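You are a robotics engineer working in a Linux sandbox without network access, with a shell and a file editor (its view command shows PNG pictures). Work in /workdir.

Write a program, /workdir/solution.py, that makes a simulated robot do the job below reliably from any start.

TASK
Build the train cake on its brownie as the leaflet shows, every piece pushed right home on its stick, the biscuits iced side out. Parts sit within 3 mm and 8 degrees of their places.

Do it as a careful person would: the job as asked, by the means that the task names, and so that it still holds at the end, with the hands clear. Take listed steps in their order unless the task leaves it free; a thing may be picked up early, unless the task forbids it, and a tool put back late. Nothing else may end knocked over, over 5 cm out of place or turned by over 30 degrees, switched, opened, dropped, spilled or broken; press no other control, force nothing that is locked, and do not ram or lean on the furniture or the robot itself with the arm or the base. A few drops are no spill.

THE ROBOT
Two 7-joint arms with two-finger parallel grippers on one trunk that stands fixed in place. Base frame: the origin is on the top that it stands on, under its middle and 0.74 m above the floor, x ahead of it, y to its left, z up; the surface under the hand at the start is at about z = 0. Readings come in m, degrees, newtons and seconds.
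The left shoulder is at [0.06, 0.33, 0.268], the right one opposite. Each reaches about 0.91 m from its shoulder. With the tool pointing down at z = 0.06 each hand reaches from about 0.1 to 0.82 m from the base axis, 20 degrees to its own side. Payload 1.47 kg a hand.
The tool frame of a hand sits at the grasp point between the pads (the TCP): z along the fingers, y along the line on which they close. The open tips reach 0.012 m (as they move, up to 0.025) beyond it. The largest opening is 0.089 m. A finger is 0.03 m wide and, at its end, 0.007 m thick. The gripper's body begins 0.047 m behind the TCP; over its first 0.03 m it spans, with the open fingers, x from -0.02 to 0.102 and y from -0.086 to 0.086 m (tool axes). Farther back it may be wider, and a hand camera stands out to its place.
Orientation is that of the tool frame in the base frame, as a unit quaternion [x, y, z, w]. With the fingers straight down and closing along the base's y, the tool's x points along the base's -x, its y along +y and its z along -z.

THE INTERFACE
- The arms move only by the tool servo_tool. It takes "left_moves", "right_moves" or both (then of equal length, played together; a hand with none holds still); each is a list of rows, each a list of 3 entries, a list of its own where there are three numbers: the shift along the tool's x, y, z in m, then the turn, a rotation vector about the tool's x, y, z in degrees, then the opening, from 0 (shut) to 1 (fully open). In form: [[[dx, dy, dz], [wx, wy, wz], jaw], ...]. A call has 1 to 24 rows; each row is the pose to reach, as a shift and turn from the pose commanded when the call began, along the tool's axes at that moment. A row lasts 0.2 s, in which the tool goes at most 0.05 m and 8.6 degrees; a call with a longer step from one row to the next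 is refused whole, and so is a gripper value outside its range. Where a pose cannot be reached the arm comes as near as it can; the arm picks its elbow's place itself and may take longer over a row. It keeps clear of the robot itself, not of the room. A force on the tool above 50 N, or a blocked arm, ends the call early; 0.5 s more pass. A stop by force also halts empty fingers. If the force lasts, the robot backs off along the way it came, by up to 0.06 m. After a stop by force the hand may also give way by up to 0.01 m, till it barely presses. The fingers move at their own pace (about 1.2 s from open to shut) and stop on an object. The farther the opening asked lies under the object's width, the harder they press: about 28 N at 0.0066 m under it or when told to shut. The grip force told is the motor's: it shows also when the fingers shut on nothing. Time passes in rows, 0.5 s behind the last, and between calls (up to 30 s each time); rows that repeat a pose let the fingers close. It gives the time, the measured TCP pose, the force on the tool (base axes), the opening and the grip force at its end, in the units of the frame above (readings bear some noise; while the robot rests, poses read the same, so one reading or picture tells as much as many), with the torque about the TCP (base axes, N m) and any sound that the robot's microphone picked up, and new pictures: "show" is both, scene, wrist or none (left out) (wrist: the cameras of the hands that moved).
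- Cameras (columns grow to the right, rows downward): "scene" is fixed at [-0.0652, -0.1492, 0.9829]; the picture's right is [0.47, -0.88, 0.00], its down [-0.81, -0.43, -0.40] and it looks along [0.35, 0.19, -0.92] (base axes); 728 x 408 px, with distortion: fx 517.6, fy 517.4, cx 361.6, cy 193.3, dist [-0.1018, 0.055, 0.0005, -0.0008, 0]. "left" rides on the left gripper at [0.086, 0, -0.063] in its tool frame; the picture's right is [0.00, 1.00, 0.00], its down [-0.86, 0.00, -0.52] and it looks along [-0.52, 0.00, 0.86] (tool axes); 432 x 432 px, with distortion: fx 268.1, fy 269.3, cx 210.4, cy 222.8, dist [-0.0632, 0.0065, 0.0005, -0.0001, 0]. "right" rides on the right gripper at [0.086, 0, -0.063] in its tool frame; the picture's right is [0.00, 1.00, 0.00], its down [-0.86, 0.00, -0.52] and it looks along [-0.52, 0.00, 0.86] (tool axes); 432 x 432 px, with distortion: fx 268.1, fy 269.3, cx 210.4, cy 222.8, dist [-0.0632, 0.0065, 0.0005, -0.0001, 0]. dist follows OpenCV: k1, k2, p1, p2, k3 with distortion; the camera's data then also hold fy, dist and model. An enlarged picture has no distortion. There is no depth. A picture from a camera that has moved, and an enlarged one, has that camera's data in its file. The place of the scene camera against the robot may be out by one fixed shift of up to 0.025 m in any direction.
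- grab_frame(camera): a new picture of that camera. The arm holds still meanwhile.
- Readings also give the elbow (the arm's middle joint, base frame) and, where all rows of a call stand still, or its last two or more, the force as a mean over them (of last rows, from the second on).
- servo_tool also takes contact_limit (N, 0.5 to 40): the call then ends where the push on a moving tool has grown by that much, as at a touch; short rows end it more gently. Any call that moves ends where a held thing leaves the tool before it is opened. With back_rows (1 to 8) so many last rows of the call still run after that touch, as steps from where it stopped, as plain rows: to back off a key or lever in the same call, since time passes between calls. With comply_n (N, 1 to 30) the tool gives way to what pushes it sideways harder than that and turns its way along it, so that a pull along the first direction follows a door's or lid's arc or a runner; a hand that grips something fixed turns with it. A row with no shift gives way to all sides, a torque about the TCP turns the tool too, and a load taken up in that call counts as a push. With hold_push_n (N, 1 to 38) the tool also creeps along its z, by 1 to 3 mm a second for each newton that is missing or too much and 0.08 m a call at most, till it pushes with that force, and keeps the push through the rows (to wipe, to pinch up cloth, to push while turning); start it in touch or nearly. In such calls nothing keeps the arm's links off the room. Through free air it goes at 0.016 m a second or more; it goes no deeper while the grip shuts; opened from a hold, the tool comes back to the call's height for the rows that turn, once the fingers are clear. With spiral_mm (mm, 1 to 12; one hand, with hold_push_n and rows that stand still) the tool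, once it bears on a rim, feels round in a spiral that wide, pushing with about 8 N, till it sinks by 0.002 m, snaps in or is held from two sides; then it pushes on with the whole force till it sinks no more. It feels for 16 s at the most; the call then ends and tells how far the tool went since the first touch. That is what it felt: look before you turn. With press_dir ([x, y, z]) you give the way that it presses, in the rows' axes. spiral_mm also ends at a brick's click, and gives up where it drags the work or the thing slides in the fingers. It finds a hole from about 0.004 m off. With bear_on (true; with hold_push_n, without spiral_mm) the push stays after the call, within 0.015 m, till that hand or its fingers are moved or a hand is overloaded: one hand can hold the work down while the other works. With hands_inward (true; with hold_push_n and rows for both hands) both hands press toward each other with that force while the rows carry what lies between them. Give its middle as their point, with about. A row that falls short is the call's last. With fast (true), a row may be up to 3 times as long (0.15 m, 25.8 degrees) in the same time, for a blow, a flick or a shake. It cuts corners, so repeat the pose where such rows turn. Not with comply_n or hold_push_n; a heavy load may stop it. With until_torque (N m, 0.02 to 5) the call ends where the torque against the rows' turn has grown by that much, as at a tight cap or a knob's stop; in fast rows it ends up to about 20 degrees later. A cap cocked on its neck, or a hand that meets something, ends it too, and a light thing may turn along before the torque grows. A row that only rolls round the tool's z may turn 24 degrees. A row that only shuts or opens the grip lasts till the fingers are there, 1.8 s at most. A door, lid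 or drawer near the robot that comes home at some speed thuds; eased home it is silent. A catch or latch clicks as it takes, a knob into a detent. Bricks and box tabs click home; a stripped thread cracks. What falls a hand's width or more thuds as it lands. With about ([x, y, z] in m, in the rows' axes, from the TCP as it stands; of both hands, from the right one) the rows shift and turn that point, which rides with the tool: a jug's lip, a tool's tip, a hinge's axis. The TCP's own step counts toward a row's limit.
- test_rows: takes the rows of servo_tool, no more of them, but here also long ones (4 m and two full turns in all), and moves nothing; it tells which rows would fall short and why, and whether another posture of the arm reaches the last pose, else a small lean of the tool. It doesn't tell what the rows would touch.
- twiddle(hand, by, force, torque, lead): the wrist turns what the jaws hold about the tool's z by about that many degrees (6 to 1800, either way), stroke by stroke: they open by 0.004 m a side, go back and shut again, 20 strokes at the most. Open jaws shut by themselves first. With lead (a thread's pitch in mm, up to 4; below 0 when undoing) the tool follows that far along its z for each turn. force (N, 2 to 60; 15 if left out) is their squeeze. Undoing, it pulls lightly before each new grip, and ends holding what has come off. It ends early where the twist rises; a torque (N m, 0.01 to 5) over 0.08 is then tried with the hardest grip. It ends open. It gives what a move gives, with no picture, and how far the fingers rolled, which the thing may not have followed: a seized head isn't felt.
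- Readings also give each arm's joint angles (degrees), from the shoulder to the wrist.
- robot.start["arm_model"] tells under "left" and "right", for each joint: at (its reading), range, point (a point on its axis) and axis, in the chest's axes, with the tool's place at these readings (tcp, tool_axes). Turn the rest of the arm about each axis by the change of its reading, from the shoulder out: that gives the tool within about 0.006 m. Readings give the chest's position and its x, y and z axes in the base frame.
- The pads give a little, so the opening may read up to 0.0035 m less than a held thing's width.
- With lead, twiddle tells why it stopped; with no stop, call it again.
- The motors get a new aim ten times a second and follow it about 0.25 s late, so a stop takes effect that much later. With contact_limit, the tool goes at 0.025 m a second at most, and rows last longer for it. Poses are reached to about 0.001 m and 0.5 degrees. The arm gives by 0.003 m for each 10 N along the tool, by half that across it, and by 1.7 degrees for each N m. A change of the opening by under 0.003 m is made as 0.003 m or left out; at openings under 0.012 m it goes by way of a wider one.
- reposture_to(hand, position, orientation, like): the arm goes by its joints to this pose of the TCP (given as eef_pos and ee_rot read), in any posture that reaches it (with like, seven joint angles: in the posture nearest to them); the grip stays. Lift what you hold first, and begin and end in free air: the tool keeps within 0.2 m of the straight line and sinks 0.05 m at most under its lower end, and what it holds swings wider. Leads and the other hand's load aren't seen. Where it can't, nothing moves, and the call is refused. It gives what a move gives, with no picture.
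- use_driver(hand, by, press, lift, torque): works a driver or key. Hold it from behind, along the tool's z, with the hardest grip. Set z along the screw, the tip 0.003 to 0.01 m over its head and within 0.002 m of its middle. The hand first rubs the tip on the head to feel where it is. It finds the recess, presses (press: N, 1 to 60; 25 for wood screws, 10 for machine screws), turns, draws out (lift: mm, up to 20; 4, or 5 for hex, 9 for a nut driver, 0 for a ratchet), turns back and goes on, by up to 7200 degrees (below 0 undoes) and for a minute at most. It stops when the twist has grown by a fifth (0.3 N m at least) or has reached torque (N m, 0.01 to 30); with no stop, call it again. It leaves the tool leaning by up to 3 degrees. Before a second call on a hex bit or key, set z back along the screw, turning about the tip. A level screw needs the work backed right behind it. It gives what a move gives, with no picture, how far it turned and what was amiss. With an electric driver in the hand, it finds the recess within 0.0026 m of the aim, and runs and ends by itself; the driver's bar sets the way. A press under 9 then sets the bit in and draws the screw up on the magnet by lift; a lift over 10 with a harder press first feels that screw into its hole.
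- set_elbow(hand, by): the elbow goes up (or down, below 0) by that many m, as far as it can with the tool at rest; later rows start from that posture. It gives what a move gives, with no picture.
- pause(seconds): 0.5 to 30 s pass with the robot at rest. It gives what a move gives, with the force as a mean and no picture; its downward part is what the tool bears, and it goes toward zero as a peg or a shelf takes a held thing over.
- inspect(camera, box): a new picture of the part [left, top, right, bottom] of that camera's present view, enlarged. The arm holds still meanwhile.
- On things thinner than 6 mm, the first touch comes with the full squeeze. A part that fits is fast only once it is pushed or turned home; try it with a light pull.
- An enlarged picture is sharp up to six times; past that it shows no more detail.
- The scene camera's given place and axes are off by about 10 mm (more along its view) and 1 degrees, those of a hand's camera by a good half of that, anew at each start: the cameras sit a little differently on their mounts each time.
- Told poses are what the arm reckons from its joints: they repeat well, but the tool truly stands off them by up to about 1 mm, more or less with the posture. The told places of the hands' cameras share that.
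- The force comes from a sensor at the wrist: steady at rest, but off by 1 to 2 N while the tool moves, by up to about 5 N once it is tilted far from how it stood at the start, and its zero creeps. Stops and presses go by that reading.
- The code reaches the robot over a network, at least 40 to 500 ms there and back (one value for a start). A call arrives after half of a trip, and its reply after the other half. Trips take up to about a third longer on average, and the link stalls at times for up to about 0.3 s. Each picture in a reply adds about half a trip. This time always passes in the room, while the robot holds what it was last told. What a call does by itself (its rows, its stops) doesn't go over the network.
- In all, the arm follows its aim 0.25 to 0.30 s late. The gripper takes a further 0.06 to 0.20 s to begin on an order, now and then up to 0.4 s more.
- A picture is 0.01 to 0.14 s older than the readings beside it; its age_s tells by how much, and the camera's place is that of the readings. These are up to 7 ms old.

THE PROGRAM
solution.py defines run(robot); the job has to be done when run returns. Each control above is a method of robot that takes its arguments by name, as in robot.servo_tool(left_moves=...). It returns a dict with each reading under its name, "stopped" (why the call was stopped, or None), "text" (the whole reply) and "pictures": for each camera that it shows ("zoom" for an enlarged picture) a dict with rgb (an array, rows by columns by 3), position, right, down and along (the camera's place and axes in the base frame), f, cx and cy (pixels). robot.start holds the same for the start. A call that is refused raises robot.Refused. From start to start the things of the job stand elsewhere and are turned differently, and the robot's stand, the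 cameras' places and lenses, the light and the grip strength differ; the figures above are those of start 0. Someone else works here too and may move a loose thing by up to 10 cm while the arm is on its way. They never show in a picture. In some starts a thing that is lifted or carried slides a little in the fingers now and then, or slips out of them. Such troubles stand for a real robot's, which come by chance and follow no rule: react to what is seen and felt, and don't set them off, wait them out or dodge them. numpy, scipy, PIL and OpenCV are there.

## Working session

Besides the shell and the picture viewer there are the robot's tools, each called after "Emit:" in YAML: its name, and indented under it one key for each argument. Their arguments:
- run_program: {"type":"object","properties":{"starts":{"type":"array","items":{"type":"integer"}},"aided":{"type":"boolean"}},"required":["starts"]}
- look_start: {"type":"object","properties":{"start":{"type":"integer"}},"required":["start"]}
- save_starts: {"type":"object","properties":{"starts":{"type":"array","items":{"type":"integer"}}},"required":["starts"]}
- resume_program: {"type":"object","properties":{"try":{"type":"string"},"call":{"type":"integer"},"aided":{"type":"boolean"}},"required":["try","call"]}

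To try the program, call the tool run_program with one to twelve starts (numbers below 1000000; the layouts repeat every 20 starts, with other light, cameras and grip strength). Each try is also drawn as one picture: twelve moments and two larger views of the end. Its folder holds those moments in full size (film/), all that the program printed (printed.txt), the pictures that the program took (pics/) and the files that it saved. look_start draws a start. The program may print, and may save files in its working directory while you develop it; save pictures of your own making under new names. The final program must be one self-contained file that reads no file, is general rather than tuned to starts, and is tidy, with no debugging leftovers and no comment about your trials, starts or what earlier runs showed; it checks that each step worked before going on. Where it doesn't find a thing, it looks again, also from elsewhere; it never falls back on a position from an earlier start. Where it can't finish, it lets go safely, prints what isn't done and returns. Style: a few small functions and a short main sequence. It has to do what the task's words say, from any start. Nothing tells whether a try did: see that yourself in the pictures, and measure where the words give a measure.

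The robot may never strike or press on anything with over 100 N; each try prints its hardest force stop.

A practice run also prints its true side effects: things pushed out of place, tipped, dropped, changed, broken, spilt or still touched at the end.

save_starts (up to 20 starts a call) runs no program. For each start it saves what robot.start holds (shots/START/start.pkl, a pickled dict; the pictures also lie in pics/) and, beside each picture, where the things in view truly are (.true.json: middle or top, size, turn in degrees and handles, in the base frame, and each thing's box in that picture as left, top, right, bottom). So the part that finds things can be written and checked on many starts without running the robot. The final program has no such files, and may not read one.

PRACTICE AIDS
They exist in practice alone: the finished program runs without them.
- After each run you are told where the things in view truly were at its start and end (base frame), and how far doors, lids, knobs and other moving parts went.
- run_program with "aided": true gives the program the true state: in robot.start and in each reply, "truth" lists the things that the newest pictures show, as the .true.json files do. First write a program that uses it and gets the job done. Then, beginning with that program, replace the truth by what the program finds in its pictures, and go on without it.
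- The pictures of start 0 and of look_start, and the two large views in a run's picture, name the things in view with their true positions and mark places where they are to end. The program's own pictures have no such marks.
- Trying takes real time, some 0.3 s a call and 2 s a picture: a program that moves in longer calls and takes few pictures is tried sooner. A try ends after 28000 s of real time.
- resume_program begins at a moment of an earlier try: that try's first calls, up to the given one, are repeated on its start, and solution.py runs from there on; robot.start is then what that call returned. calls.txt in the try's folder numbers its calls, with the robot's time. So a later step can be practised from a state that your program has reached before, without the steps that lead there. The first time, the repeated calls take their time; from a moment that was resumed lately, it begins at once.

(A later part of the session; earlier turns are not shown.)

Emit:
run_program:
  starts: [40,41,42,43,44,47,54,55,57,65,68,69]

```text
start 40: the program ran to its end; ended at 1137 s after 646 calls; force stops 0; side effects: none; picture: runs/035_start40/film.png
truly, at the start (base frame, m): brownie chassis middle [0.253, 0.019, 0.069], turned -89.0 degrees; small biscuit wheel middle [0.208, 0.186, 0.037], turned -94.0 degrees; large biscuit wheel middle [0.214, 0.27, 0.043], turned -94.0 degrees; ring sweet middle [0.219, 0.35, 0.035], turned -94.0 degrees; small biscuit wheel middle [0.195, -0.133, 0.037], turned -92.0 degrees; large biscuit wheel middle [0.192, -0.218, 0.043], turned -92.0 degrees; ring sweet middle [0.189, -0.298, 0.035], turned -92.0 degrees; swiss roll boiler middle [0.277, 0.355, 0.033], turned -10.0 degrees; chocolate biscuit middle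 [0.264, -0.301, 0.04], turned -92.0 degrees; cake cab middle [0.313, -0.115, 0.042], turned 125.0 degrees; chocolate roof middle [0.377, -0.226, 0.019], turned 58.0 degrees; wafer funnel middle [0.26, 0.228, 0.019], turned 11.0 degrees; gumdrop dome middle [0.375, -0.309, 0.028], turned 13.0 degrees; train cake leaflet middle [0.539, -0.007, 0.133], turned -90.0 degrees; second train cake board middle [0.272, -0.221, 0.016], turned -92.0 degrees; first train cake board middle [0.293, 0.265, 0.016], turned -94.0 degrees
truly, at the end (base frame, m): brownie chassis middle [0.253, 0.018, 0.069], turned -89.0 degrees; small biscuit wheel middle [0.206, 0.06, 0.036], turned -179.0 degrees; large biscuit wheel middle [0.31, 0.063, 0.042], turned -179.0 degrees; ring sweet middle [0.161, 0.038, 0.037], turned -89.0 degrees; small biscuit wheel middle [0.207, -0.026, 0.036], turned 1.0 degrees; large biscuit wheel middle [0.311, -0.024, 0.042], turned 1.0 degrees; ring sweet middle [0.162, -0.004, 0.037], turned 91.0 degrees; swiss roll boiler middle [0.22, 0.018, 0.081], turned -89.0 degrees; chocolate biscuit middle [0.171, 0.017, 0.082], turned -89.0 degrees; cake cab middle [0.313, 0.019, 0.09], turned 91.0 degrees; chocolate roof middle [0.314, 0.02, 0.135], turned 91.0 degrees; wafer funnel middle [0.202, 0.017, 0.117], turned -125.0 degrees; gumdrop dome middle [0.255, 0.019, 0.107], turned -167.0 degrees

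start 41: the program ran to its end; ended at 1087 s after 664 calls; force stops 0; side effects: none; picture: runs/035_start41/film.png
truly, at the start (base frame, m): brownie chassis middle [0.313, -0.066, 0.069], turned -90.0 degrees; small biscuit wheel middle [0.267, 0.082, 0.037], turned -83.0 degrees; large biscuit wheel middle [0.258, 0.166, 0.043], turned -83.0 degrees; ring sweet middle [0.249, 0.246, 0.035], turned -83.0 degrees; small biscuit wheel middle [0.245, -0.23, 0.037], turned -90.0 degrees; large biscuit wheel middle [0.245, -0.315, 0.043], turned -90.0 degrees; ring sweet middle [0.245, -0.395, 0.035], turned -90.0 degrees; swiss roll boiler middle [0.382, 0.102, 0.033], turned 150.0 degrees; chocolate biscuit middle [0.32, -0.395, 0.04], turned -90.0 degrees; cake cab middle [0.311, -0.203, 0.042], turned 61.0 degrees; chocolate roof middle [0.438, -0.268, 0.019], turned 67.0 degrees; wafer funnel middle [0.357, 0.229, 0.019], turned -117.0 degrees; gumdrop dome middle [0.292, -0.27, 0.028], turned -39.0 degrees; train cake leaflet middle [0.598, 0.017, 0.133], turned -88.0 degrees; second train cake board middle [0.325, -0.315, 0.016], turned -90.0 degrees; first train cake board middle [0.337, 0.175, 0.016], turned -83.0 degrees
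truly, at the end (base frame, m): brownie chassis middle [0.322, -0.068, 0.069], turned -89.0 degrees; small biscuit wheel middle [0.275, -0.026, 0.036], turned -179.0 degrees; large biscuit wheel middle [0.379, -0.024, 0.042], turned -179.0 degrees; ring sweet middle [0.23, -0.048, 0.037], turned -89.0 degrees; small biscuit wheel middle [0.276, -0.112, 0.036], turned 1.0 degrees; large biscuit wheel middle [0.38, -0.11, 0.042], turned 1.0 degrees; ring sweet middle [0.231, -0.09, 0.037], turned 91.0 degrees; swiss roll boiler middle [0.289, -0.069, 0.081], turned -89.0 degrees; chocolate biscuit middle [0.24, -0.07, 0.082], turned -89.0 degrees; cake cab middle [0.382, -0.068, 0.09], turned 91.0 degrees; chocolate roof middle [0.382, -0.068, 0.135], turned 91.0 degrees; wafer funnel middle [0.27, -0.068, 0.117], turned -43.0 degrees; gumdrop dome middle [0.323, -0.068, 0.107], turned -163.0 degrees

start 42: the program ran to its end; ended at 1059 s after 653 calls; force stops 0; side effects: none; picture: runs/035_start42/film.png
truly, at the start (base frame, m): brownie chassis middle [0.304, -0.028, 0.069], turned -88.0 degrees; small biscuit wheel middle [0.245, 0.13, 0.037], turned -90.0 degrees; large biscuit wheel middle [0.245, 0.215, 0.043], turned -90.0 degrees; ring sweet middle [0.245, 0.295, 0.035], turned -90.0 degrees; small biscuit wheel middle [0.245, -0.18, 0.037], turned -90.0 degrees; large biscuit wheel middle [0.245, -0.265, 0.043], turned -90.0 degrees; ring sweet middle [0.245, -0.345, 0.035], turned -90.0 degrees; swiss roll boiler middle [0.433, 0.141, 0.033], turned 83.0 degrees; chocolate biscuit middle [0.32, -0.345, 0.04], turned -90.0 degrees; cake cab middle [0.328, -0.163, 0.042], turned 100.0 degrees; chocolate roof middle [0.424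, -0.193, 0.019], turned 36.0 degrees; wafer funnel middle [0.317, 0.319, 0.019], turned -14.0 degrees; gumdrop dome middle [0.302, -0.29, 0.028], turned 112.0 degrees; train cake leaflet middle [0.605, -0.025, 0.133], turned -90.0 degrees; second train cake board middle [0.325, -0.265, 0.016], turned -90.0 degrees; first train cake board middle [0.325, 0.215, 0.016], turned -90.0 degrees
truly, at the end (base frame, m): brownie chassis middle [0.306, -0.029, 0.069], turned -88.0 degrees; small biscuit wheel middle [0.257, 0.012, 0.036], turned -178.0 degrees; large biscuit wheel middle [0.361, 0.017, 0.042], turned -178.0 degrees; ring sweet middle [0.214, -0.011, 0.037], turned 92.0 degrees; small biscuit wheel middle [0.261, -0.074, 0.036], turned 2.0 degrees; large biscuit wheel middle [0.365, -0.069, 0.042], turned 2.0 degrees; ring sweet middle [0.215, -0.053, 0.038], turned 92.0 degrees; swiss roll boiler middle [0.273, -0.03, 0.081], turned -87.0 degrees; chocolate biscuit middle [0.225, -0.033, 0.082], turned -87.0 degrees; cake cab middle [0.366, -0.025, 0.09], turned 93.0 degrees; chocolate roof middle [0.366, -0.026, 0.135], turned 94.0 degrees; wafer funnel middle [0.255, -0.031, 0.117], turned -54.0 degrees; gumdrop dome middle [0.308, -0.028, 0.107], turned -153.0 degrees

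start 43: the program ran to its end; ended at 1440 s after 807 calls; force stops 0; side effects: none; picture: runs/035_start43/film.png
truly, at the start (base frame, m): brownie chassis middle [0.235, 0.028, 0.069], turned 96.0 degrees; small biscuit wheel middle [0.245, 0.18, 0.037], turned -90.0 degrees; large biscuit wheel middle [0.245, 0.265, 0.043], turned -90.0 degrees; ring sweet middle [0.245, 0.345, 0.035], turned -90.0 degrees; small biscuit wheel middle [0.248, -0.15, 0.037], turned -85.0 degrees; large biscuit wheel middle [0.255, -0.235, 0.043], turned -85.0 degrees; ring sweet middle [0.261, -0.315, 0.035], turned -85.0 degrees; swiss roll boiler middle [0.34, 0.162, 0.033], turned -93.0 degrees; chocolate biscuit middle [0.336, -0.309, 0.04], turned -85.0 degrees; cake cab middle [0.339, -0.116, 0.042], turned 77.0 degrees; chocolate roof middle [0.354, -0.232, 0.019], turned 24.0 degrees; wafer funnel middle [0.295, 0.304, 0.019], turned 40.0 degrees; gumdrop dome middle [0.432, -0.275, 0.028], turned -1.0 degrees; train cake leaflet middle [0.601, 0.039, 0.133], turned -92.0 degrees; first train cake board middle [0.325, 0.265, 0.016], turned -90.0 degrees; second train cake board middle [0.335, -0.229, 0.016], turned -85.0 degrees
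truly, at the end (base frame, m): brownie chassis middle [0.214, 0.029, 0.069], turned 99.0 degrees; small biscuit wheel middle [0.253, 0.079, 0.036], turned -171.0 degrees; large biscuit wheel middle [0.151, 0.062, 0.042], turned 9.0 degrees; ring sweet middle [0.308, 0.023, 0.037], turned -81.0 degrees; small biscuit wheel middle [0.267, -0.006, 0.036], turned 9.0 degrees; large biscuit wheel middle [0.165, -0.023, 0.042], turned 9.0 degrees; ring sweet middle [0.301, 0.065, 0.037], turned -81.0 degrees; swiss roll boiler middle [0.247, 0.034, 0.081], turned 99.0 degrees; chocolate biscuit middle [0.295, 0.042, 0.082], turned 99.0 degrees; cake cab middle [0.154, 0.019, 0.09], turned 99.0 degrees; chocolate roof middle [0.155, 0.019, 0.135], turned 100.0 degrees; wafer funnel middle [0.266, 0.037, 0.117], turned -170.0 degrees; gumdrop dome middle [0.213, 0.028, 0.107], turned 109.0 degrees

start 44: the program ran to its end; ended at 1005 s after 656 calls; force stops 0; side effects: none; picture: runs/035_start44/film.png
truly, at the start (base frame, m): brownie chassis middle [0.304, -0.015, 0.069], turned -89.0 degrees; small biscuit wheel middle [0.251, 0.134, 0.037], turned -74.0 degrees; large biscuit wheel middle [0.227, 0.216, 0.043], turned -74.0 degrees; ring sweet middle [0.205, 0.293, 0.035], turned -74.0 degrees; small biscuit wheel middle [0.24, -0.177, 0.037], turned -91.0 degrees; large biscuit wheel middle [0.239, -0.262, 0.043], turned -91.0 degrees; ring sweet middle [0.238, -0.342, 0.035], turned -91.0 degrees; swiss roll boiler middle [0.403, 0.246, 0.033], turned 10.0 degrees; chocolate biscuit middle [0.313, -0.343, 0.04], turned -91.0 degrees; cake cab middle [0.344, -0.156, 0.042], turned -37.0 degrees; chocolate roof middle [0.414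, -0.277, 0.019], turned 102.0 degrees; wafer funnel middle [0.346, 0.17, 0.019], turned -107.0 degrees; gumdrop dome middle [0.323, -0.29, 0.028], turned 79.0 degrees; train cake leaflet middle [0.587, -0.073, 0.133], turned -92.0 degrees; first train cake board middle [0.304, 0.238, 0.016], turned -74.0 degrees; second train cake board middle [0.319, -0.263, 0.016], turned -91.0 degrees
truly, at the end (base frame, m): brownie chassis middle [0.305, -0.017, 0.069], turned -89.0 degrees; small biscuit wheel middle [0.257, 0.025, 0.036], turned -179.0 degrees; large biscuit wheel middle [0.361, 0.027, 0.042], turned -179.0 degrees; ring sweet middle [0.213, 0.002, 0.038], turned 91.0 degrees; small biscuit wheel middle [0.259, -0.062, 0.036], turned 1.0 degrees; large biscuit wheel middle [0.363, -0.06, 0.042], turned 1.0 degrees; ring sweet middle [0.214, -0.04, 0.037], turned -89.0 degrees; swiss roll boiler middle [0.272, -0.018, 0.081], turned -90.0 degrees; chocolate biscuit middle [0.223, -0.018, 0.082], turned -89.0 degrees; cake cab middle [0.365, -0.016, 0.09], turned -91.0 degrees; chocolate roof middle [0.365, -0.016, 0.135], turned 91.0 degrees; wafer funnel middle [0.254, -0.017, 0.117], turned -54.0 degrees; gumdrop dome middle [0.306, -0.017, 0.107], turned 169.0 degrees

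start 47: the program ran to its end; ended at 1226 s after 788 calls; force stops 0; side effects: none; picture: runs/035_start47/film.png
truly, at the start (base frame, m): brownie chassis middle [0.318, 0.064, 0.069], turned -91.0 degrees; small biscuit wheel middle [0.231, 0.234, 0.037], turned -92.0 degrees; large biscuit wheel middle [0.233, 0.319, 0.043], turned -92.0 degrees; ring sweet middle [0.236, 0.399, 0.035], turned -92.0 degrees; small biscuit wheel middle [0.247, -0.098, 0.037], turned -90.0 degrees; large biscuit wheel middle [0.248, -0.183, 0.043], turned -90.0 degrees; ring sweet middle [0.248, -0.263, 0.035], turned -90.0 degrees; swiss roll boiler middle [0.389, 0.266, 0.033], turned -22.0 degrees; chocolate biscuit middle [0.323, -0.262, 0.04], turned -90.0 degrees; cake cab middle [0.313, -0.186, 0.042], turned -59.0 degrees; chocolate roof middle [0.311, -0.072, 0.019], turned 97.0 degrees; wafer funnel middle [0.469, 0.454, 0.03], turned 165.0 degrees; gumdrop dome middle [0.424, -0.225, 0.028], turned 129.0 degrees; train cake leaflet middle [0.593, 0.092, 0.133], turned -88.0 degrees; second train cake board middle [0.328, -0.182, 0.016], turned -90.0 degrees; first train cake board middle [0.313, 0.317, 0.016], turned -92.0 degrees
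truly, at the end (base frame, m): brownie chassis middle [0.328, 0.06, 0.069], turned -89.0 degrees; small biscuit wheel middle [0.28, 0.102, 0.036], turned -179.0 degrees; large biscuit wheel middle [0.384, 0.104, 0.042], turned -179.0 degrees; ring sweet middle [0.235, 0.079, 0.038], turned 91.0 degrees; small biscuit wheel middle [0.281, 0.016, 0.036], turned 1.0 degrees; large biscuit wheel middle [0.385, 0.018, 0.042], turned 1.0 degrees; ring sweet middle [0.237, 0.037, 0.038], turned 91.0 degrees; swiss roll boiler middle [0.295, 0.059, 0.081], turned -88.0 degrees; chocolate biscuit middle [0.246, 0.058, 0.082], turned -88.0 degrees; cake cab middle [0.388, 0.061, 0.09], turned 91.0 degrees; chocolate roof middle [0.388, 0.06, 0.135], turned 90.0 degrees; wafer funnel middle [0.276, 0.059, 0.117], turned 48.0 degrees; gumdrop dome middle [0.329, 0.06, 0.107], turned 26.0 degrees

start 54: the program ran to its end; ended at 1116 s after 630 calls; force stops 0; side effects: tc boiler broken; tc cab broken; picture: runs/035_start54/film.png
truly, at the start (base frame, m): brownie chassis middle [0.27, 0.025, 0.069], turned -90.0 degrees; small biscuit wheel middle [0.199, 0.185, 0.037], turned -94.0 degrees; large biscuit wheel middle [0.204, 0.269, 0.043], turned -94.0 degrees; ring sweet middle [0.209, 0.349, 0.035], turned -94.0 degrees; small biscuit wheel middle [0.199, -0.134, 0.037], turned -91.0 degrees; large biscuit wheel middle [0.198, -0.219, 0.043], turned -91.0 degrees; ring sweet middle [0.197, -0.299, 0.035], turned -91.0 degrees; swiss roll boiler middle [0.362, 0.151, 0.033], turned 84.0 degrees; chocolate biscuit middle [0.272, -0.3, 0.04], turned -91.0 degrees; cake cab middle [0.36, -0.176, 0.042], turned -88.0 degrees; chocolate roof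 middle [0.26, -0.117, 0.019], turned 95.0 degrees; wafer funnel middle [0.276, 0.265, 0.019], turned 172.0 degrees; gumdrop dome middle [0.388, -0.215, 0.019], turned 1.0 degrees; train cake leaflet middle [0.547, -0.004, 0.133], turned -89.0 degrees; second train cake board middle [0.278, -0.22, 0.016], turned -91.0 degrees; first train cake board middle [0.284, 0.264, 0.016], turned -94.0 degrees
truly, at the end (base frame, m): brownie chassis middle [0.271, 0.025, 0.069], turned -90.0 degrees; small biscuit wheel middle [0.224, 0.068, 0.036], turned 180.0 degrees; large biscuit wheel middle [0.328, 0.068, 0.042], turned 180.0 degrees; ring sweet middle [0.18, 0.046, 0.037], turned 90.0 degrees; small biscuit wheel middle [0.224, -0.018, 0.036], turned 0.0 degrees; large biscuit wheel middle [0.328, -0.018, 0.042], turned 0.0 degrees; ring sweet middle [0.18, 0.004, 0.038], turned 90.0 degrees; swiss roll boiler middle [0.238, 0.025, 0.081], turned -90.0 degrees; chocolate biscuit middle [0.19, 0.025, 0.082], turned -90.0 degrees; cake cab middle [0.359, -0.176, 0.042], turned -88.0 degrees; chocolate roof middle [0.261, -0.117, 0.019], turned 95.0 degrees; wafer funnel middle [0.276, 0.265, 0.019], turned 172.0 degrees; gumdrop dome middle [0.388, -0.214, 0.02], turned 1.0 degrees
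Stopped: the cab could not be put on. Not done: cab, roof, dome, funnel.

start 55: the program ran to its end; ended at 1309 s after 733 calls; force stops 0; side effects: none; picture: runs/035_start55/film.png
truly, at the start (base frame, m): brownie chassis middle [0.255, 0.093, 0.069], turned -88.0 degrees; small biscuit wheel middle [0.195, 0.23, 0.037], turned -90.0 degrees; large biscuit wheel middle [0.195, 0.315, 0.043], turned -90.0 degrees; ring sweet middle [0.195, 0.395, 0.035], turned -90.0 degrees; small biscuit wheel middle [0.201, -0.087, 0.037], turned -86.0 degrees; large biscuit wheel middle [0.207, -0.172, 0.043], turned -86.0 degrees; ring sweet middle [0.213, -0.252, 0.035], turned -86.0 degrees; swiss roll boiler middle [0.286, 0.311, 0.033], turned -88.0 degrees; chocolate biscuit middle [0.288, -0.247, 0.04], turned -86.0 degrees; cake cab middle [0.279, -0.053, 0.042], turned 126.0 degrees; chocolate roof middle [0.382, -0.184, 0.019], turned 24.0 degrees; wafer funnel middle [0.28, 0.379, 0.019], turned 77.0 degrees; gumdrop dome middle [0.272, -0.195, 0.028], turned 82.0 degrees; train cake leaflet middle [0.535, 0.093, 0.133], turned -93.0 degrees; first train cake board middle [0.275, 0.315, 0.016], turned -90.0 degrees; second train cake board middle [0.287, -0.166, 0.016], turned -86.0 degrees
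truly, at the end (base frame, m): brownie chassis middle [0.256, 0.094, 0.069], turned -88.0 degrees; small biscuit wheel middle [0.208, 0.136, 0.036], turned -178.0 degrees; large biscuit wheel middle [0.312, 0.139, 0.042], turned -178.0 degrees; ring sweet middle [0.164, 0.113, 0.037], turned 92.0 degrees; small biscuit wheel middle [0.211, 0.05, 0.036], turned 2.0 degrees; large biscuit wheel middle [0.315, 0.053, 0.042], turned 2.0 degrees; ring sweet middle [0.165, 0.071, 0.037], turned 92.0 degrees; swiss roll boiler middle [0.223, 0.094, 0.081], turned -89.0 degrees; chocolate biscuit middle [0.174, 0.093, 0.082], turned -89.0 degrees; cake cab middle [0.316, 0.096, 0.09], turned 92.0 degrees; chocolate roof middle [0.317, 0.097, 0.135], turned -88.0 degrees; wafer funnel middle [0.205, 0.094, 0.117], turned -2.0 degrees; gumdrop dome middle [0.258, 0.095, 0.107], turned 157.0 degrees; first train cake board middle [0.275, 0.315, 0.016], turned -90.0 degrees

start 57: the program ran to its end; ended at 1148 s after 758 calls; force stops 0; side effects: none; picture: runs/035_start57/film.png
truly, at the start (base frame, m): brownie chassis middle [0.313, -0.026, 0.069], turned -85.0 degrees; small biscuit wheel middle [0.229, 0.132, 0.037], turned -91.0 degrees; large biscuit wheel middle [0.231, 0.217, 0.043], turned -91.0 degrees; ring sweet middle [0.232, 0.297, 0.035], turned -91.0 degrees; small biscuit wheel middle [0.223, -0.2, 0.037], turned -81.0 degrees; large biscuit wheel middle [0.235, -0.284, 0.043], turned -81.0 degrees; ring sweet middle [0.247, -0.363, 0.035], turned -81.0 degrees; swiss roll boiler middle [0.315, 0.229, 0.033], turned -102.0 degrees; chocolate biscuit middle [0.321, -0.352, 0.04], turned -81.0 degrees; cake cab middle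 [0.41, -0.161, 0.042], turned 171.0 degrees; chocolate roof middle [0.326, -0.27, 0.019], turned 17.0 degrees; wafer funnel middle [0.418, 0.152, 0.017], turned 96.0 degrees; gumdrop dome middle [0.49, -0.299, 0.011], turned 156.0 degrees; train cake leaflet middle [0.587, -0.049, 0.133], turned -85.0 degrees; second train cake board middle [0.314, -0.272, 0.016], turned -81.0 degrees; first train cake board middle [0.311, 0.216, 0.016], turned -91.0 degrees
truly, at the end (base frame, m): brownie chassis middle [0.315, -0.025, 0.069], turned -85.0 degrees; small biscuit wheel middle [0.265, 0.014, 0.036], turned -175.0 degrees; large biscuit wheel middle [0.368, 0.024, 0.042], turned -175.0 degrees; ring sweet middle [0.222, -0.012, 0.037], turned 95.0 degrees; small biscuit wheel middle [0.272, -0.072, 0.036], turned 5.0 degrees; large biscuit wheel middle [0.376, -0.064, 0.042], turned 5.0 degrees; ring sweet middle [0.225, -0.054, 0.037], turned 95.0 degrees; swiss roll boiler middle [0.283, -0.028, 0.081], turned -85.0 degrees; chocolate biscuit middle [0.234, -0.032, 0.082], turned -85.0 degrees; cake cab middle [0.374, -0.02, 0.09], turned -84.0 degrees; chocolate roof middle [0.375, -0.021, 0.135], turned 95.0 degrees; wafer funnel middle [0.264, -0.03, 0.117], turned -48.0 degrees; gumdrop dome middle [0.317, -0.025, 0.107], turned 103.0 degrees

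start 65: the program ran to its end; ended at 1011 s after 647 calls; force stops 0; side effects: none; picture: runs/035_start65/film.png
truly, at the start (base frame, m): brownie chassis middle [0.321, -0.004, 0.069], turned -91.0 degrees; small biscuit wheel middle [0.254, 0.136, 0.037], turned -84.0 degrees; large biscuit wheel middle [0.245, 0.22, 0.043], turned -84.0 degrees; ring sweet middle [0.236, 0.3, 0.035], turned -84.0 degrees; small biscuit wheel middle [0.245, -0.18, 0.037], turned -90.0 degrees; large biscuit wheel middle [0.245, -0.265, 0.043], turned -90.0 degrees; ring sweet middle [0.245, -0.345, 0.035], turned -90.0 degrees; swiss roll boiler middle [0.296, 0.236, 0.033], turned 14.0 degrees; chocolate biscuit middle [0.32, -0.345, 0.04], turned -90.0 degrees; cake cab middle [0.328, -0.184, 0.042], turned 116.0 degrees; chocolate roof middle [0.439, -0.151, 0.019], turned -167.0 degrees; wafer funnel middle [0.351, 0.138, 0.019], turned 66.0 degrees; gumdrop dome middle [0.507, -0.357, 0.011], turned 114.0 degrees; train cake leaflet middle [0.605, -0.025, 0.133], turned -90.0 degrees; second train cake board middle [0.325, -0.265, 0.016], turned -90.0 degrees; first train cake board middle [0.324, 0.229, 0.016], turned -84.0 degrees
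truly, at the end (base frame, m): brownie chassis middle [0.323, -0.005, 0.069], turned -91.0 degrees; small biscuit wheel middle [0.277, 0.038, 0.036], turned 179.0 degrees; large biscuit wheel middle [0.381, 0.037, 0.042], turned 179.0 degrees; ring sweet middle [0.232, 0.017, 0.037], turned -91.0 degrees; small biscuit wheel middle [0.276, -0.048, 0.036], turned -1.0 degrees; large biscuit wheel middle [0.38, -0.049, 0.042], turned -1.0 degrees; ring sweet middle [0.231, -0.025, 0.038], turned 89.0 degrees; swiss roll boiler middle [0.29, -0.005, 0.081], turned -90.0 degrees; chocolate biscuit middle [0.242, -0.005, 0.082], turned -90.0 degrees; cake cab middle [0.383, -0.006, 0.09], turned 89.0 degrees; chocolate roof middle [0.384, -0.007, 0.135], turned 89.0 degrees; wafer funnel middle [0.272, -0.005, 0.117], turned -142.0 degrees; gumdrop dome middle [0.325, -0.006, 0.107], turned 101.0 degrees

start 68: the program ran to its end; ended at 1689 s after 995 calls; force stops 0; side effects: none; picture: runs/035_start68/film.png
truly, at the start (base frame, m): brownie chassis middle [0.256, -0.084, 0.069], turned -91.0 degrees; large biscuit wheel middle [0.181, 0.16, 0.043], turned -86.0 degrees; ring sweet middle [0.176, 0.24, 0.035], turned -86.0 degrees; small biscuit wheel middle [0.208, -0.234, 0.037], turned -94.0 degrees; large biscuit wheel middle [0.202, -0.319, 0.043], turned -94.0 degrees; ring sweet middle [0.197, -0.399, 0.035], turned -94.0 degrees; swiss roll boiler middle [0.311, 0.065, 0.033], turned 85.0 degrees; chocolate biscuit middle [0.272, -0.404, 0.04], turned -94.0 degrees; cake cab middle [0.303, -0.229, 0.042], turned -119.0 degrees; chocolate roof middle [0.347, -0.334, 0.019], turned -4.0 degrees; gumdrop dome middle [0.351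, -0.415, 0.032], turned -94.0 degrees; train cake leaflet middle [0.534, -0.082, 0.133], turned -91.0 degrees; second train cake board middle [0.282, -0.325, 0.016], turned -94.0 degrees; first train cake board middle [0.26, 0.165, 0.016], turned -86.0 degrees
truly, at the end (base frame, m): brownie chassis middle [0.257, -0.085, 0.069], turned -90.0 degrees; large biscuit wheel middle [0.314, -0.042, 0.042], turned 180.0 degrees; small biscuit wheel middle [0.209, -0.128, 0.036], turned 0.0 degrees; large biscuit wheel middle [0.313, -0.128, 0.042], turned 0.0 degrees; swiss roll boiler middle [0.224, -0.085, 0.081], turned -91.0 degrees; cake cab middle [0.317, -0.086, 0.09], turned -90.0 degrees; chocolate roof middle [0.317, -0.085, 0.135], turned 90.0 degrees; wafer funnel middle [0.287, 0.411, 0.011], turned -5.0 degrees; gumdrop dome middle [0.351, -0.415, 0.032], turned -94.0 degrees; second train cake board middle [0.282, -0.325, 0.016], turned -94.0 degrees
Stopped: the dome could not be put on. Not done: dome, funnel.

start 69: the program ran to its end; ended at 1347 s after 890 calls; force stops 0; side effects: none; picture: runs/035_start69/film.png
truly, at the start (base frame, m): brownie chassis middle [0.26, 0.014, 0.069], turned -96.0 degrees; small biscuit wheel middle [0.194, 0.178, 0.037], turned -97.0 degrees; large biscuit wheel middle [0.204, 0.263, 0.043], turned -97.0 degrees; ring sweet middle [0.213, 0.342, 0.035], turned -97.0 degrees; small biscuit wheel middle [0.203, -0.137, 0.037], turned -96.0 degrees; large biscuit wheel middle [0.194, -0.222, 0.043], turned -96.0 degrees; ring sweet middle [0.185, -0.301, 0.035], turned -96.0 degrees; swiss roll boiler middle [0.371, 0.189, 0.033], turned 21.0 degrees; chocolate biscuit middle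 [0.26, -0.309, 0.04], turned -96.0 degrees; cake cab middle [0.259, -0.137, 0.042], turned 77.0 degrees; chocolate roof middle [0.381, -0.257, 0.019], turned -93.0 degrees; wafer funnel middle [0.302, 0.345, 0.019], turned -53.0 degrees; gumdrop dome middle [0.36, -0.134, 0.028], turned -9.0 degrees; train cake leaflet middle [0.539, 0.0, 0.133], turned -90.0 degrees; second train cake board middle [0.273, -0.23, 0.016], turned -96.0 degrees; first train cake board middle [0.283, 0.253, 0.016], turned -97.0 degrees
truly, at the end (base frame, m): brownie chassis middle [0.259, 0.01, 0.069], turned -98.0 degrees; small biscuit wheel middle [0.219, 0.059, 0.036], turned 172.0 degrees; large biscuit wheel middle [0.322, 0.045, 0.042], turned 172.0 degrees; ring sweet middle [0.172, 0.044, 0.037], turned 82.0 degrees; small biscuit wheel middle [0.207, -0.026, 0.036], turned -8.0 degrees; large biscuit wheel middle [0.31, -0.04, 0.042], turned -8.0 degrees; ring sweet middle [0.166, 0.002, 0.037], turned -98.0 degrees; swiss roll boiler middle [0.227, 0.015, 0.081], turned -99.0 degrees; chocolate biscuit middle [0.179, 0.023, 0.082], turned -99.0 degrees; cake cab middle [0.319, 0.002, 0.09], turned 82.0 degrees; chocolate roof middle [0.319, 0.001, 0.135], turned -98.0 degrees; wafer funnel middle [0.302, 0.345, 0.019], turned -53.0 degrees; gumdrop dome middle [0.301, -0.203, 0.019], turned -3.0 degrees
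Stopped: the dome could not be put on. Not done: dome, funnel.
```

```bash
cd /workdir; python dg.py 035 14; echo; sed -n '/===== boiler [0-9]/,$p' runs/035_start54/log.txt | grep -v 'out \|(d' | head -70
```

```text
035_start40      2
   534|rear right w| confirm ring sweet 0.27 @[216.2 347.6 36.2] d<[-1.5 -2.2 0.3] [0.0 0.1 0.5]>
   628|front left w| confirm ring sweet 0.41 @[188.3 -297.1 33.7] d<[0.3 0.1 -0.1] [0.0 0.1 0.5]>
035_start41      9
   411|front right | confirm ring sweet 0.38 @[248.3 245.6 35.3] d<[2.4 0.6 0.7] [-0.1 0.1 -0.4]>
   479|rear right w| confirm ring sweet 0.41 @[248.8 247.1 35.8] d<[3.0 2.0 1.2] [0.1 -0.2 0.5]>
   566|front left w| confirm ring sweet 0.43 @[244.4 -396.0 36.1] d<[-0.6 -0.1 -0.1] [0.0 -0.8 1.0]>
   722|right buffer| confirm ring sweet 0.42 @[248.1 244.7 35.7] d<[-0.3 0.1 -0.2] [-0.0 0.2 -0.7]>
   809|left buffer| confirm ring sweet 0.44 @[244.3 -395.9 34.8] d<[0.0 -0.3 -0.1] [0.0 0.1 0.8]>
   854|left buffer| in hand 0.91 7 @[-14.8 -0.6 23.1] d<[-4.4 -0.4 2.9] [0.0 -1.9 -0.3]> 20.70
   890|left buffer| seated left buffer 0.94 3 <[0.0 -0.1 -8.0] [0.8 -0.2 0.0]> x2
   982|boiler| in hand 0.87 12 @[-9.0 -0.8 14.7] d<[-0.7 -0.9 4.0] [-0.4 13.3 -0.5]> 3.60
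  1164|cab| in hand 0.88 1 @[-0.3 0.1 48.4] d<[0.2 -0.0 5.9] [0.2 0.3 0.2]> 2.40
035_start42      11
   406|front right | confirm ring sweet 0.42 @[244.9 295.7 35.8] d<[1.4 0.9 0.9] [-0.0 0.2 0.1]>
   477|rear right w| confirm ring sweet 0.42 @[245.6 295.8 35.6] d<[2.1 1.0 0.7] [-0.0 0.1 -0.1]>
   559|front left w| confirm ring sweet 0.33 @[246.2 -345.4 35.8] d<[-1.2 0.4 -0.5] [0.0 0.2 0.2]>
   629|rear left wh| confirm ring sweet 0.38 @[246.9 -344.8 35.7] d<[-0.6 1.0 -0.6] [0.0 -0.1 -0.0]>
   706|right buffer| confirm ring sweet 0.44 @[246.1 295.7 36.0] d<[0.2 1.1 -0.3] [0.0 -0.1 0.9]>
   794|left buffer| confirm ring sweet 0.44 @[246.9 -344.2 37.5] d<[0.2 -0.6 0.2] [0.0 -0.3 0.1]>
  1006|boiler door| confirm gumdrop 0.38 @[303.6 -288.9 28.0] d<[-1.3 0.9 -0.1] [-0.5 0.3 0.0]>
  1029|boiler door| no plan 1 9
  1059|boiler door| felt to 8
  1065|boiler door| seated boiler door 0.84 5 <[0.1 -0.3 5.2] [-0.3 0.6 0.0]> x2
  1601|funnel| seated boiler door 0.36 5 <[-0.1 0.0 -1.0] [-1.7 0.3 -0.0]>
035_start43      14
   454|front right | confirm ring sweet 0.44 @[261.8 -313.7 34.5] d<[0.4 1.0 -0.6] [0.0 -0.1 0.5]>
   780|right buffer| confirm ring sweet 0.38 @[245.2 346.1 35.7] d<[-0.1 0.4 -0.1] [-0.0 -0.2 -0.1]>
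   913|left buffer| in hand 0.86 12 @[-7.7 -0.5 18.0] d<[3.5 -0.1 -2.6] [-0.0 1.7 -0.4]> 16.30
   953|left buffer| base 0.42 @[231.5 30.9 68.4] d<[-3.9 -1.4 -0.5] [0.0 -0.0 1.2]>
   955|left buffer| seated left buffer 0.57 5 <[0.1 0.0 -4.2] [0.7 -1.2 -0.0]> x2
  1000|left buffer| felt to 7.57
  1005|left buffer| seated left buffer 0.81 5 <[0.2 -0.1 -10.9] [-0.1 -4.3 0.0]> x2
  1047|left buffer| felt to 4.02
  1055|left buffer| seated left buffer 0.87 3 <[0.2 -0.3 -9.7] [-0.1 -4.5 -0.0]> x2
  1096|left buffer| felt to 1.69
  1101|left buffer| seated left buffer 0.88 3 <[-0.2 -0.1 -6.5] [0.5 0.2 0.0]> x2
  1272|boiler door| TROUBLE the chocolate biscuit has been moved
  1863|funnel| seated right buffer 0.55 5 <[0.2 0.0 -3.4] [-1.0 -1.8 0.0]>
  1872|right buffer| seated right buffer 1.00 1 <[-0.1 -0.0 -3.1] [0.2 -0.4 -0.0]>
035_start44      13
   466|front right | confirm ring sweet 0.36 @[205.4 292.9 35.6] d<[1.8 0.3 0.4] [0.0 -0.1 -0.3]>
   532|rear right w| confirm ring sweet 0.23 @[205.4 292.0 35.1] d<[1.8 -0.6 -0.1] [-0.0 0.0 0.0]>
   618|front left w| confirm ring sweet 0.38 @[237.3 -341.9 36.0] d<[-1.8 0.4 -0.6] [0.1 0.1 0.4]>
   824|right buffer| seated right buffer 0.94 1 <[-0.1 -0.2 -1.8] [0.0 -0.3 -0.0]>
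   849|left buffer| refused right <[200.1 -40.7 57.7] az 1 lean 0 to -179>
   867|left buffer| in hand 0.96 1 @[11.3 0.0 20.1] d<[-0.7 0.0 2.1] [0.0 6.9 0.3]> 18.10
  1033|boiler door| refused right <[209.2 -18.8 95.3] az 1 lean 0 to -179> x2
  1103|cab| refused right <[341.7 -155.3 84.0] az -36 lean 0 to 41>
  1201|roof| refused right <[412.4 -276.1 34.3] az -77 lean 0 to 11>
  1481|funnel| seated rear left wheel 0.57 5 <[-0.6 1.3 1.7] [0.3 -0.3 0.0]>
  1481|funnel| seated right buffer 0.71 5 <[-0.3 0.5 3.6] [0.5 1.2 0.0]>
  1483|funnel| seated boiler door 0.66 5 <[0.0 -0.2 -1.6] [4.9 0.6 -0.0]>
  1484|funnel| seated cab 0.41 5 <[1.7 -1.1 0.7] [-1.0 0.5 -4.1]>
035_start47      13
   437|| found funnel 0.46 @[469.9 453.8 26.1]
   506|front right | confirm ring sweet 0.39 @[235.9 398.5 36.0] d<[-0.5 -0.1 -0.2] [-0.0 -0.5 -0.5]>
   699|rear left wh| confirm ring sweet 0.39 @[248.4 -263.0 34.5] d<[0.1 -0.5 0.2] [-0.0 -0.1 -0.2]>
   841|right buffer| seated right buffer 0.94 1 <[-0.1 -0.0 -2.0] [0.2 -0.2 0.0]>
   863|left buffer| confirm ring sweet 0.35 @[248.8 -262.9 34.0] d<[0.1 -0.0 -0.0] [0.0 -0.0 -0.3]>
   902|left buffer| in hand 0.88 7 @[-17.2 -0.1 23.0] d<[-4.7 -0.3 1.9] [0.0 -3.6 -0.3]> 16.60
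   935|left buffer| seated left buffer 0.93 3 <[-0.0 -0.0 -7.7] [0.7 -0.0 0.0]> x2
  1015|boiler| in hand 0.74 12 @[-10.4 1.3 16.1] d<[-1.7 1.3 5.1] [0.3 15.1 -0.2]> 2.20
  1025|boiler| in hand 0.72 12 @[-11.0 0.9 18.7] d<[-0.6 -0.4 2.7] [-0.3 -0.2 0.1]> 2.10
  1099|boiler door| no plan 1 9
  1130|boiler door| felt to 8
  1139|boiler door| seated boiler door 0.90 3 <[0.3 -0.2 7.6] [-0.8 5.6 -0.0]> x2
  1588|funnel| no plan 2 0
035_start54 1503 25
   466|front right | confirm ring sweet 0.41 @[207.7 349.2 35.1] d<[-0.6 -0.0 -0.3] [0.0 -0.0 0.1]>
   626|front left w| confirm ring sweet 0.44 @[195.9 -297.2 35.0] d<[0.3 0.6 -0.4] [0.0 -0.8 0.5]>
   705|rear left wh| confirm ring sweet 0.38 @[196.2 -298.1 35.7] d<[0.6 -0.3 0.2] [0.0 0.0 0.1]>
   797|right buffer| confirm ring sweet 0.42 @[207.9 350.0 34.8] d<[-0.3 0.2 -0.1] [0.0 0.5 -1.6]>
   888|left buffer| confirm ring sweet 0.38 @[195.9 -298.8 35.6] d<[-0.1 -1.7 -0.4] [0.0 0.1 0.3]>
   914|left buffer| in hand 0.71 12 @[-13.1 -0.3 21.7] d<[-0.6 -0.3 1.2] [-0.0 6.9 -0.2]> 21.70
   934|left buffer| base 0.39 @[270.5 24.4 67.8] d<[1.6 -1.3 0.4] [-0.2 0.1 -0.0]>
   940|left buffer| base 0.36 @[269.9 24.3 68.3] d<[-0.6 -0.2 0.5] [-0.1 0.0 -0.1]>
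   969|left buffer| seated left buffer 0.95 1 <[-0.0 -0.2 -1.5] [-0.3 -0.4 -0.0]>
  1022|boiler| TROUBLE the fingers found no boiler
  1320|cab| TROUBLE the fingers found no cab
  1335|cab| confirm cab 0.36 @[357.4 -176.1 40.6] d<[-0.3 -0.7 -0.8] [-0.0 0.6 -3.6]>
  1343|cab| TROUBLE the cab has been moved
  1361|cab| confirm cab 0.41 @[357.9 -177.1 39.8] d<[-2.8 -2.7 -1.5] [-1.3 1.3 -0.8]>
035_start55      7
   486|front right | confirm ring sweet 0.37 @[194.5 394.8 36.8] d<[0.1 -0.6 -0.4] [0.0 -0.0 0.0]>
   556|rear right w| confirm ring sweet 0.41 @[195.6 394.8 37.1] d<[1.1 -0.7 -0.1] [-0.0 -0.5 -0.5]>
   806|right buffer| confirm ring sweet 0.43 @[194.0 394.7 35.8] d<[-0.5 0.5 -0.2] [0.0 0.0 0.1]>
   897|left buffer| confirm ring sweet 0.37 @[213.2 -253.6 34.9] d<[0.1 -0.4 -0.1] [-0.0 0.3 -0.1]>
   966|left buffer| seated left buffer 0.73 5 <[0.1 0.0 -2.1] [0.5 0.1 -0.0]>
  1012|boiler| search boiler 0.71 @[285.5 309.7 33.7] x2
  1300|cab| confirm roof 0.40 @[382.6 -185.3 19.1] d<[1.2 -1.2 -0.3] [-1.0 -0.2 0.7]>
035_start57      13
   429|front right | confirm ring sweet 0.38 @[232.6 297.1 36.5] d<[-0.2 -2.0 -1.2] [-0.1 -0.2 -0.4]>
   570|front left w| confirm ring sweet 0.37 @[246.9 -364.0 35.5] d<[-0.9 -0.8 0.4] [0.0 0.2 0.6]>
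   714|right buffer| confirm ring sweet 0.39 @[231.4 294.8 39.8] d<[-0.9 -0.3 0.1] [0.0 0.4 -0.7]>
   858|left buffer| seated left buffer 0.71 5 <[0.1 0.0 -1.8] [0.2 2.0 0.0]>
   894|boiler| search boiler 0.68 @[365.0 218.4 32.8] x2
  1010|boiler| in hand 0.87 12 @[-9.9 -0.9 16.0] d<[-1.5 -0.8 5.4] [-0.1 15.1 0.3]> 2.00
  1322|dome| no plan 2 484
  1345|dome| no plan 1 23
  1375|dome| felt to 12
  1398|funnel| no plan 2 121
  1399|funnel| no plan 2 48
  1545|funnel| seated rear right wheel 0.48 5 <[-1.1 -0.7 1.5] [0.5 -0.6 0.0]>
  1546|funnel| seated right buffer 0.42 5 <[0.0 0.3 -2.6] [0.4 -0.1 0.0]>
035_start65      9
   461|front right | confirm ring sweet 0.42 @[237.1 298.4 36.1] d<[0.2 -1.0 -0.7] [0.0 -0.3 -0.0]>
   526|rear right w| confirm ring sweet 0.32 @[237.9 301.0 37.5] d<[1.0 1.5 0.7] [0.1 -0.1 0.5]>
   678|rear left wh| confirm ring sweet 0.40 @[243.7 -344.6 34.0] d<[0.6 2.0 0.2] [-0.0 -0.1 -0.4]>
   835|left buffer| confirm ring sweet 0.26 @[246.3 -342.9 37.0] d<[0.8 0.7 0.2] [0.0 -0.1 -0.0]>
   886|left buffer| in hand 0.84 12 @[-16.1 -0.2 20.2] d<[-4.0 -0.4 2.2] [0.0 -1.0 -0.3]> 16.70
   919|left buffer| seated left buffer 0.71 5 <[0.1 -0.1 -1.9] [0.8 0.8 0.0]>
  1331|dome| no plan 2 490
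  1353|dome| no plan 1 23
  1389|dome| felt to 12
035_start68 2340 71
   470|front right | confirm ring sweet 0.43 @[174.7 239.9 35.2] d<[0.7 0.8 0.6] [-0.0 -0.1 -0.3]>
   488|front right | in hand 0.93 2 @[8.9 0.1 9.1] d<[0.1 0.1 -3.1] [0.0 -0.1 -0.0]> 16.90
   621|front left w| confirm roof 0.41 @[346.7 -333.9 19.5] d<[-0.5 0.8 -1.3] [1.9 2.1 0.5]>
   621|front left w| confirm ring sweet 0.37 @[196.4 -400.1 34.6] d<[1.4 0.0 0.2] [0.0 -0.0 0.4]>
   686|rear left wh| confirm ring sweet 0.36 @[195.7 -400.8 34.7] d<[0.7 -0.7 0.3] [-0.1 -0.1 -1.1]>
   766|right buffer| confirm ring sweet 0.43 @[175.4 241.4 35.5] d<[-0.0 1.4 0.3] [-0.0 0.1 0.2]>
   844|left buffer| confirm ring sweet 0.38 @[197.2 -399.9 34.9] d<[0.7 -1.4 -0.5] [-0.1 -0.5 -1.4]>
   852|left buffer| no plan 2 1854
   876|left buffer| no plan 1 12
   893|left buffer| in hand 0.74 12 @[5.2 0.0 24.3] d<[-4.0 0.0 2.5] [0.0 -26.0 0.0]> 16.30
   895|left buffer| TROUBLE the arm fell short
  1054|boiler| in hand 0.83 12 @[9.5 -0.2 14.1] d<[1.4 -0.3 3.1] [0.2 0.1 -0.0]> 2.90
  1428|roof| TROUBLE stopped in row 9 (right hand): the held thing left the tool; the commanded pose is now the measur
  1447|roof| confirm gumdrop 0.27 @[348.8 -415.3 34.0] d<[-2.3 0.3 0.3] [-0.1 -0.3 0.0]>
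035_start69 1819 31
   484|front right | confirm ring sweet 0.38 @[213.8 342.2 36.8] d<[-0.2 -1.4 -0.9] [-0.0 -0.1 0.1]>
   542|rear right w| confirm ring sweet 0.34 @[214.9 343.6 37.7] d<[0.9 0.0 0.0] [-0.1 -0.1 -0.6]>
   610|rear right w| seated rear right wheel 0.96 2 <[0.2 -0.5 4.8] [-0.4 0.9 0.0]> x2
   673|front left w| confirm roof 0.43 @[381.8 -258.1 19.4] d<[0.7 0.2 0.1] [0.6 -0.8 0.9]>
   673|front left w| confirm small wheel 0.43 @[202.4 -137.7 36.7] d<[0.2 -0.3 0.1] [0.0 0.0 -0.8]>
   673|front left w| confirm ring sweet 0.27 @[185.1 -302.5 35.0] d<[0.4 -0.9 0.5] [-0.0 -0.7 0.6]>
   744|rear left wh| confirm ring sweet 0.32 @[185.6 -302.2 34.3] d<[0.7 -0.6 0.4] [0.0 -0.0 0.8]>
   944|left buffer| TROUBLE the arm fell short
  1079|boiler| in hand 0.80 12 @[9.0 0.5 14.6] d<[1.8 0.5 3.1] [0.0 -0.5 0.4]> 1.50
  1091|boiler| in hand 0.84 12 @[8.0 0.3 17.3] d<[-1.0 -0.2 2.7] [-0.6 0.3 -0.1]> 1.60
  1144|boiler door| confirm gumdrop 0.44 @[360.4 -132.5 41.3] d<[0.0 1.4 1.1] [-0.1 -0.6 0.2]>
  1225|cab| confirm gumdrop 0.42 @[360.5 -133.6 39.8] d<[0.1 0.3 -0.4] [-0.3 0.4 -0.1]>
  1320|roof| confirm gumdrop 0.41 @[360.3 -132.8 40.8] d<[-0.1 1.0 0.6] [0.2 -0.2 0.0]>
  1405|dome| confirm gumdrop 0.07 @[359.6 -135.0 27.0] d<[-0.1 -0.2 -0.1] [0.0 -0.0 0.0]>

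 987 ===== boiler 626.00 612.00
 998       flips 0.87 0.85 0.20
 998   recheck boiler 0.87 @[361.0 152.8 31.6] d<[0.2 0.7 -0.1] [-1.0 0.1 -0.4]>
 998   confirm brownie 0.68 @[269.4 25.4 68.5] d<[-0.7 0.0 0.5] [0.3 -0.0 0.0]>
 999   confirm boiler 0.81 @[361.0 152.5 31.2] d<[0.0 -0.3 -0.4] [0.1 -0.0 0.2]>
 999   confirm funnel 0.77 @[275.5 266.9 17.7] d<[-1.2 0.8 0.2] [-1.2 0.2 -1.3]>
1000 plan left 1.12 grasp 0.00 strain [0.1 1.0] crowd [0.0 0.0] checks 4 <[353.2 153.6 42.1] az -6 lean 0 to -78> <[245.1 25.8 90.1] az 180 lean 0 to 75>
1005   confirm boiler 0.95 @[360.9 153.1 31.0] d<[-0.1 0.3 -0.6] [-0.3 0.4 -0.0]>
1007   confirm boiler 0.93 @[361.8 153.0 31.2] d<[0.8 0.2 -0.3] [-0.3 0.3 0.1]>
1013   grip 3.40 49.90 1.10
1016   grip 6.60 48.00 1.80
1019   grip 9.80 44.30 1.50
1022 TROUBLE the fingers found no boiler
1036       flips 0.75 0.74 0.21
1036   recheck boiler 0.75 @[360.7 152.2 31.0] d<[-1.1 -0.8 -0.3] [-0.4 -0.2 -0.2]>
1036   confirm brownie 0.70 @[269.1 25.3 69.0] d<[-0.9 0.0 1.0] [0.4 -0.0 -0.0]>
1036   confirm boiler 0.67 @[360.3 150.8 31.0] d<[-0.4 -1.4 0.0] [-0.7 0.4 -0.0]>
1037   confirm funnel 0.81 @[275.2 266.9 17.8] d<[-1.5 0.7 0.3] [-1.0 0.2 -1.4]>
1042 plan right 1.75 grasp 0.00 strain [0.8 0.9] crowd [0.0 0.0] checks 8 <[352.9 153.2 41.4] az -6 lean 0 to 63> <[245.1 25.8 90.1] az 180 lean 0 to 75>
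1049   confirm boiler 0.61 @[360.9 153.3 30.8] d<[0.3 1.2 -0.1] [1.7 -0.0 -0.7]>
1051   confirm boiler 0.57 @[359.0 153.5 29.2] d<[-1.6 1.3 -1.6] [2.0 1.0 -0.9]>
1056   grip 3.40 50.80 0.30
1059   grip 6.60 47.10 0.90
1062   grip 9.80 44.00 2.60
1071   in hand 0.81 12 @[9.8 -1.0 8.9] d<[2.4 -1.1 -1.6] [-0.5 -0.2 0.4]> 2.10
1075 plan right 0.92 grasp 0 strain [0.9] crowd [0.0] checks 2 <[247.1 26.9 88.6] az -180 lean 1 to 76>
1092   confirm brownie 0.70 @[269.8 24.6 67.8] d<[-0.8 -0.6 -0.1] [0.4 0.5 -0.3]>
1096   in hand 0.77 12 @[10.8 0.3 9.3] d<[1.0 1.3 0.4] [0.8 0.1 0.3]> 3.30
1097   base 0.83 @[269.7 24.9 68.0] d<[-0.5 -0.7 0.1] [0.0 0.1 -0.3]>
1103   in hand 0.77 12 @[10.5 0.9 9.1] d<[-0.3 0.6 -0.2] [0.2 0.0 0.0]> 2.40
1104   base 0.81 @[269.8 24.9 68.3] d<[0.1 0.2 0.3] [0.2 0.0 -0.0]>
1158   felt to -3
1166   base 0.73 @[269.5 24.8 68.3] d<[-0.3 -0.1 -0.0] [-0.1 -0.0 -0.0]>
1167   seated boiler 0.67 5 <[-0.2 0.0 -1.2] [0.7 0.3 0.1]>
1167 ===== boiler door 696.80 766.40
1179       flips 0.73 0.56 0.86
1179   recheck chocolate biscuit 0.73 @[271.1 -299.5 39.7] d<[-0.0 0.8 -0.2] [-0.0 -1.5 -0.5]>
1179   confirm brownie 0.62 @[272.6 23.9 67.8] d<[2.9 -1.1 -0.5] [-0.1 0.2 -0.2]>
1179   confirm cab 0.56 @[360.2 -176.7 41.0] d<[0.9 -0.3 -0.8] [0.6 -0.2 -0.8]>
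1179   confirm roof 0.56 @[261.4 -115.8 18.3] d<[1.9 1.5 -0.0] [2.2 0.8 0.4]>
1179   confirm chocolate biscuit 0.51 @[271.1 -299.5 39.4] d<[0.0 0.0 -0.2] [-0.0 -0.2 0.7]>
1179   confirm gumdrop 0.78 @[388.1 -213.4 16.3] d<[1.4 1.6 0.7] [0.2 0.0 1.1]>
1182 plan right 4.92 grasp 2.07 strain [0.2 0.2] crowd [0.0 2.5] checks 318 <[259.4 -299.3 51.1] az -1 lean 0 to -1> <[175.9 25.3 92.0] az -0 lean 0 to 180>
1185   confirm chocolate biscuit 0.88 @[270.6 -299.5 39.1] d<[-0.4 0.0 -0.5] [0.0 0.0 -0.1]>
1188   confirm chocolate biscuit 0.85 @[270.7 -299.3 39.6] d<[-0.3 0.2 -0.1] [-0.0 -0.2 -0.1]>
1195   grip 4.50 47.10 12.60
1201   in hand 0.83 12 @[10.0 -0.7 12.6] d<[-1.8 -0.7 1.1] [-0.0 1.2 0.0]> 12.50
1202 plan right 8.73 grasp 0 strain [0.2] crowd [8.5] checks 10 <[177.9 24.7 93.5] az -0 lean 1 to 11>
1211   confirm brownie 0.87 @[269.9 24.5 68.5] d<[0.4 -0.6 0.2] [-0.2 -0.1 0.0]>
1215   in hand 0.81 12 @[10.5 -1.0 12.3] d<[0.5 -0.3 -0.4] [0.0 -0.2 0.3]> 12.40
1217   base 0.61 @[236.2 24.6 79.5] d<[-0.5 -0.5 -0.6] [0.0 -0.1 -0.0]>
1221   in hand 0.94 1 @[10.0 -0.9 12.2] d<[-0.5 0.1 -0.1] [-0.0 -0.5 -0.2]> 12.50
1223   base 0.68 @[235.7 26.1 79.8] d<[-1.0 1.1 -0.3] [0.0 -0.0 0.2]>
1266   felt to -1.50
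1274   base 0.62 @[237.7 26.3 79.4] d<[1.0 1.2 -0.7] [0.0 -0.0 -0.2]>
1275   seated boiler door 0.79 5 <[-0.1 1.3 -0.5] [0.1 0.6 0.0]>
1275 ===== cab 696.80 838.50
1288       flips 0.85 0.51 0.73
1288   recheck cab 0.85 @[359.1 -175.7 41.3] d<[-0.0 0.1 -0.5] [-0.4 -0.3 -0.5]>
1288   confirm brownie 0.60 @[271.7 25.3 67.6] d<[2.2 0.1 -0.7] [-0.3 -0.1 -0.1]>
1288   confirm cab 0.57 @[359.7 -176.6 40.8] d<[0.7 -1.5 -0.5] [-1.0 -0.2 -0.6]>
1288   confirm roof 0.50 @[260.6 -116.2 18.6] d<[1.2 0.5 0.2] [-0.8 0.8 1.2]>
1288   confirm gumdrop 0.72 @[386.2 -212.9 15.6] d<[-0.5 2.1 0.0] [0.3 -0.1 -0.8]>
1289 plan right 1.14 grasp 0.00 strain [0.1 0.3] crowd [0.0 0.7] checks 16 <[359.1 -175.6 83.4] az 92 lean 0 to 79> <[329.7 24.5 131.5] az 90 lean 0 to 16>
1296   confirm cab 0.95 @[359.2 -175.9 40.9] d<[0.2 -0.3 -0.4] [-0.0 -0.2 0.1]>
1298   confirm cab 0.91 @[358.9 -175.8 41.4] d<[-0.2 -0.1 0.1] [0.1 0.1 -0.3]>
1304   grip 3.40 49.30 2.30
1309   grip 6.60 45.90 1.40
1316   grip 9.80 40.90 0.00
1320 TROUBLE the fingers found no cab
```

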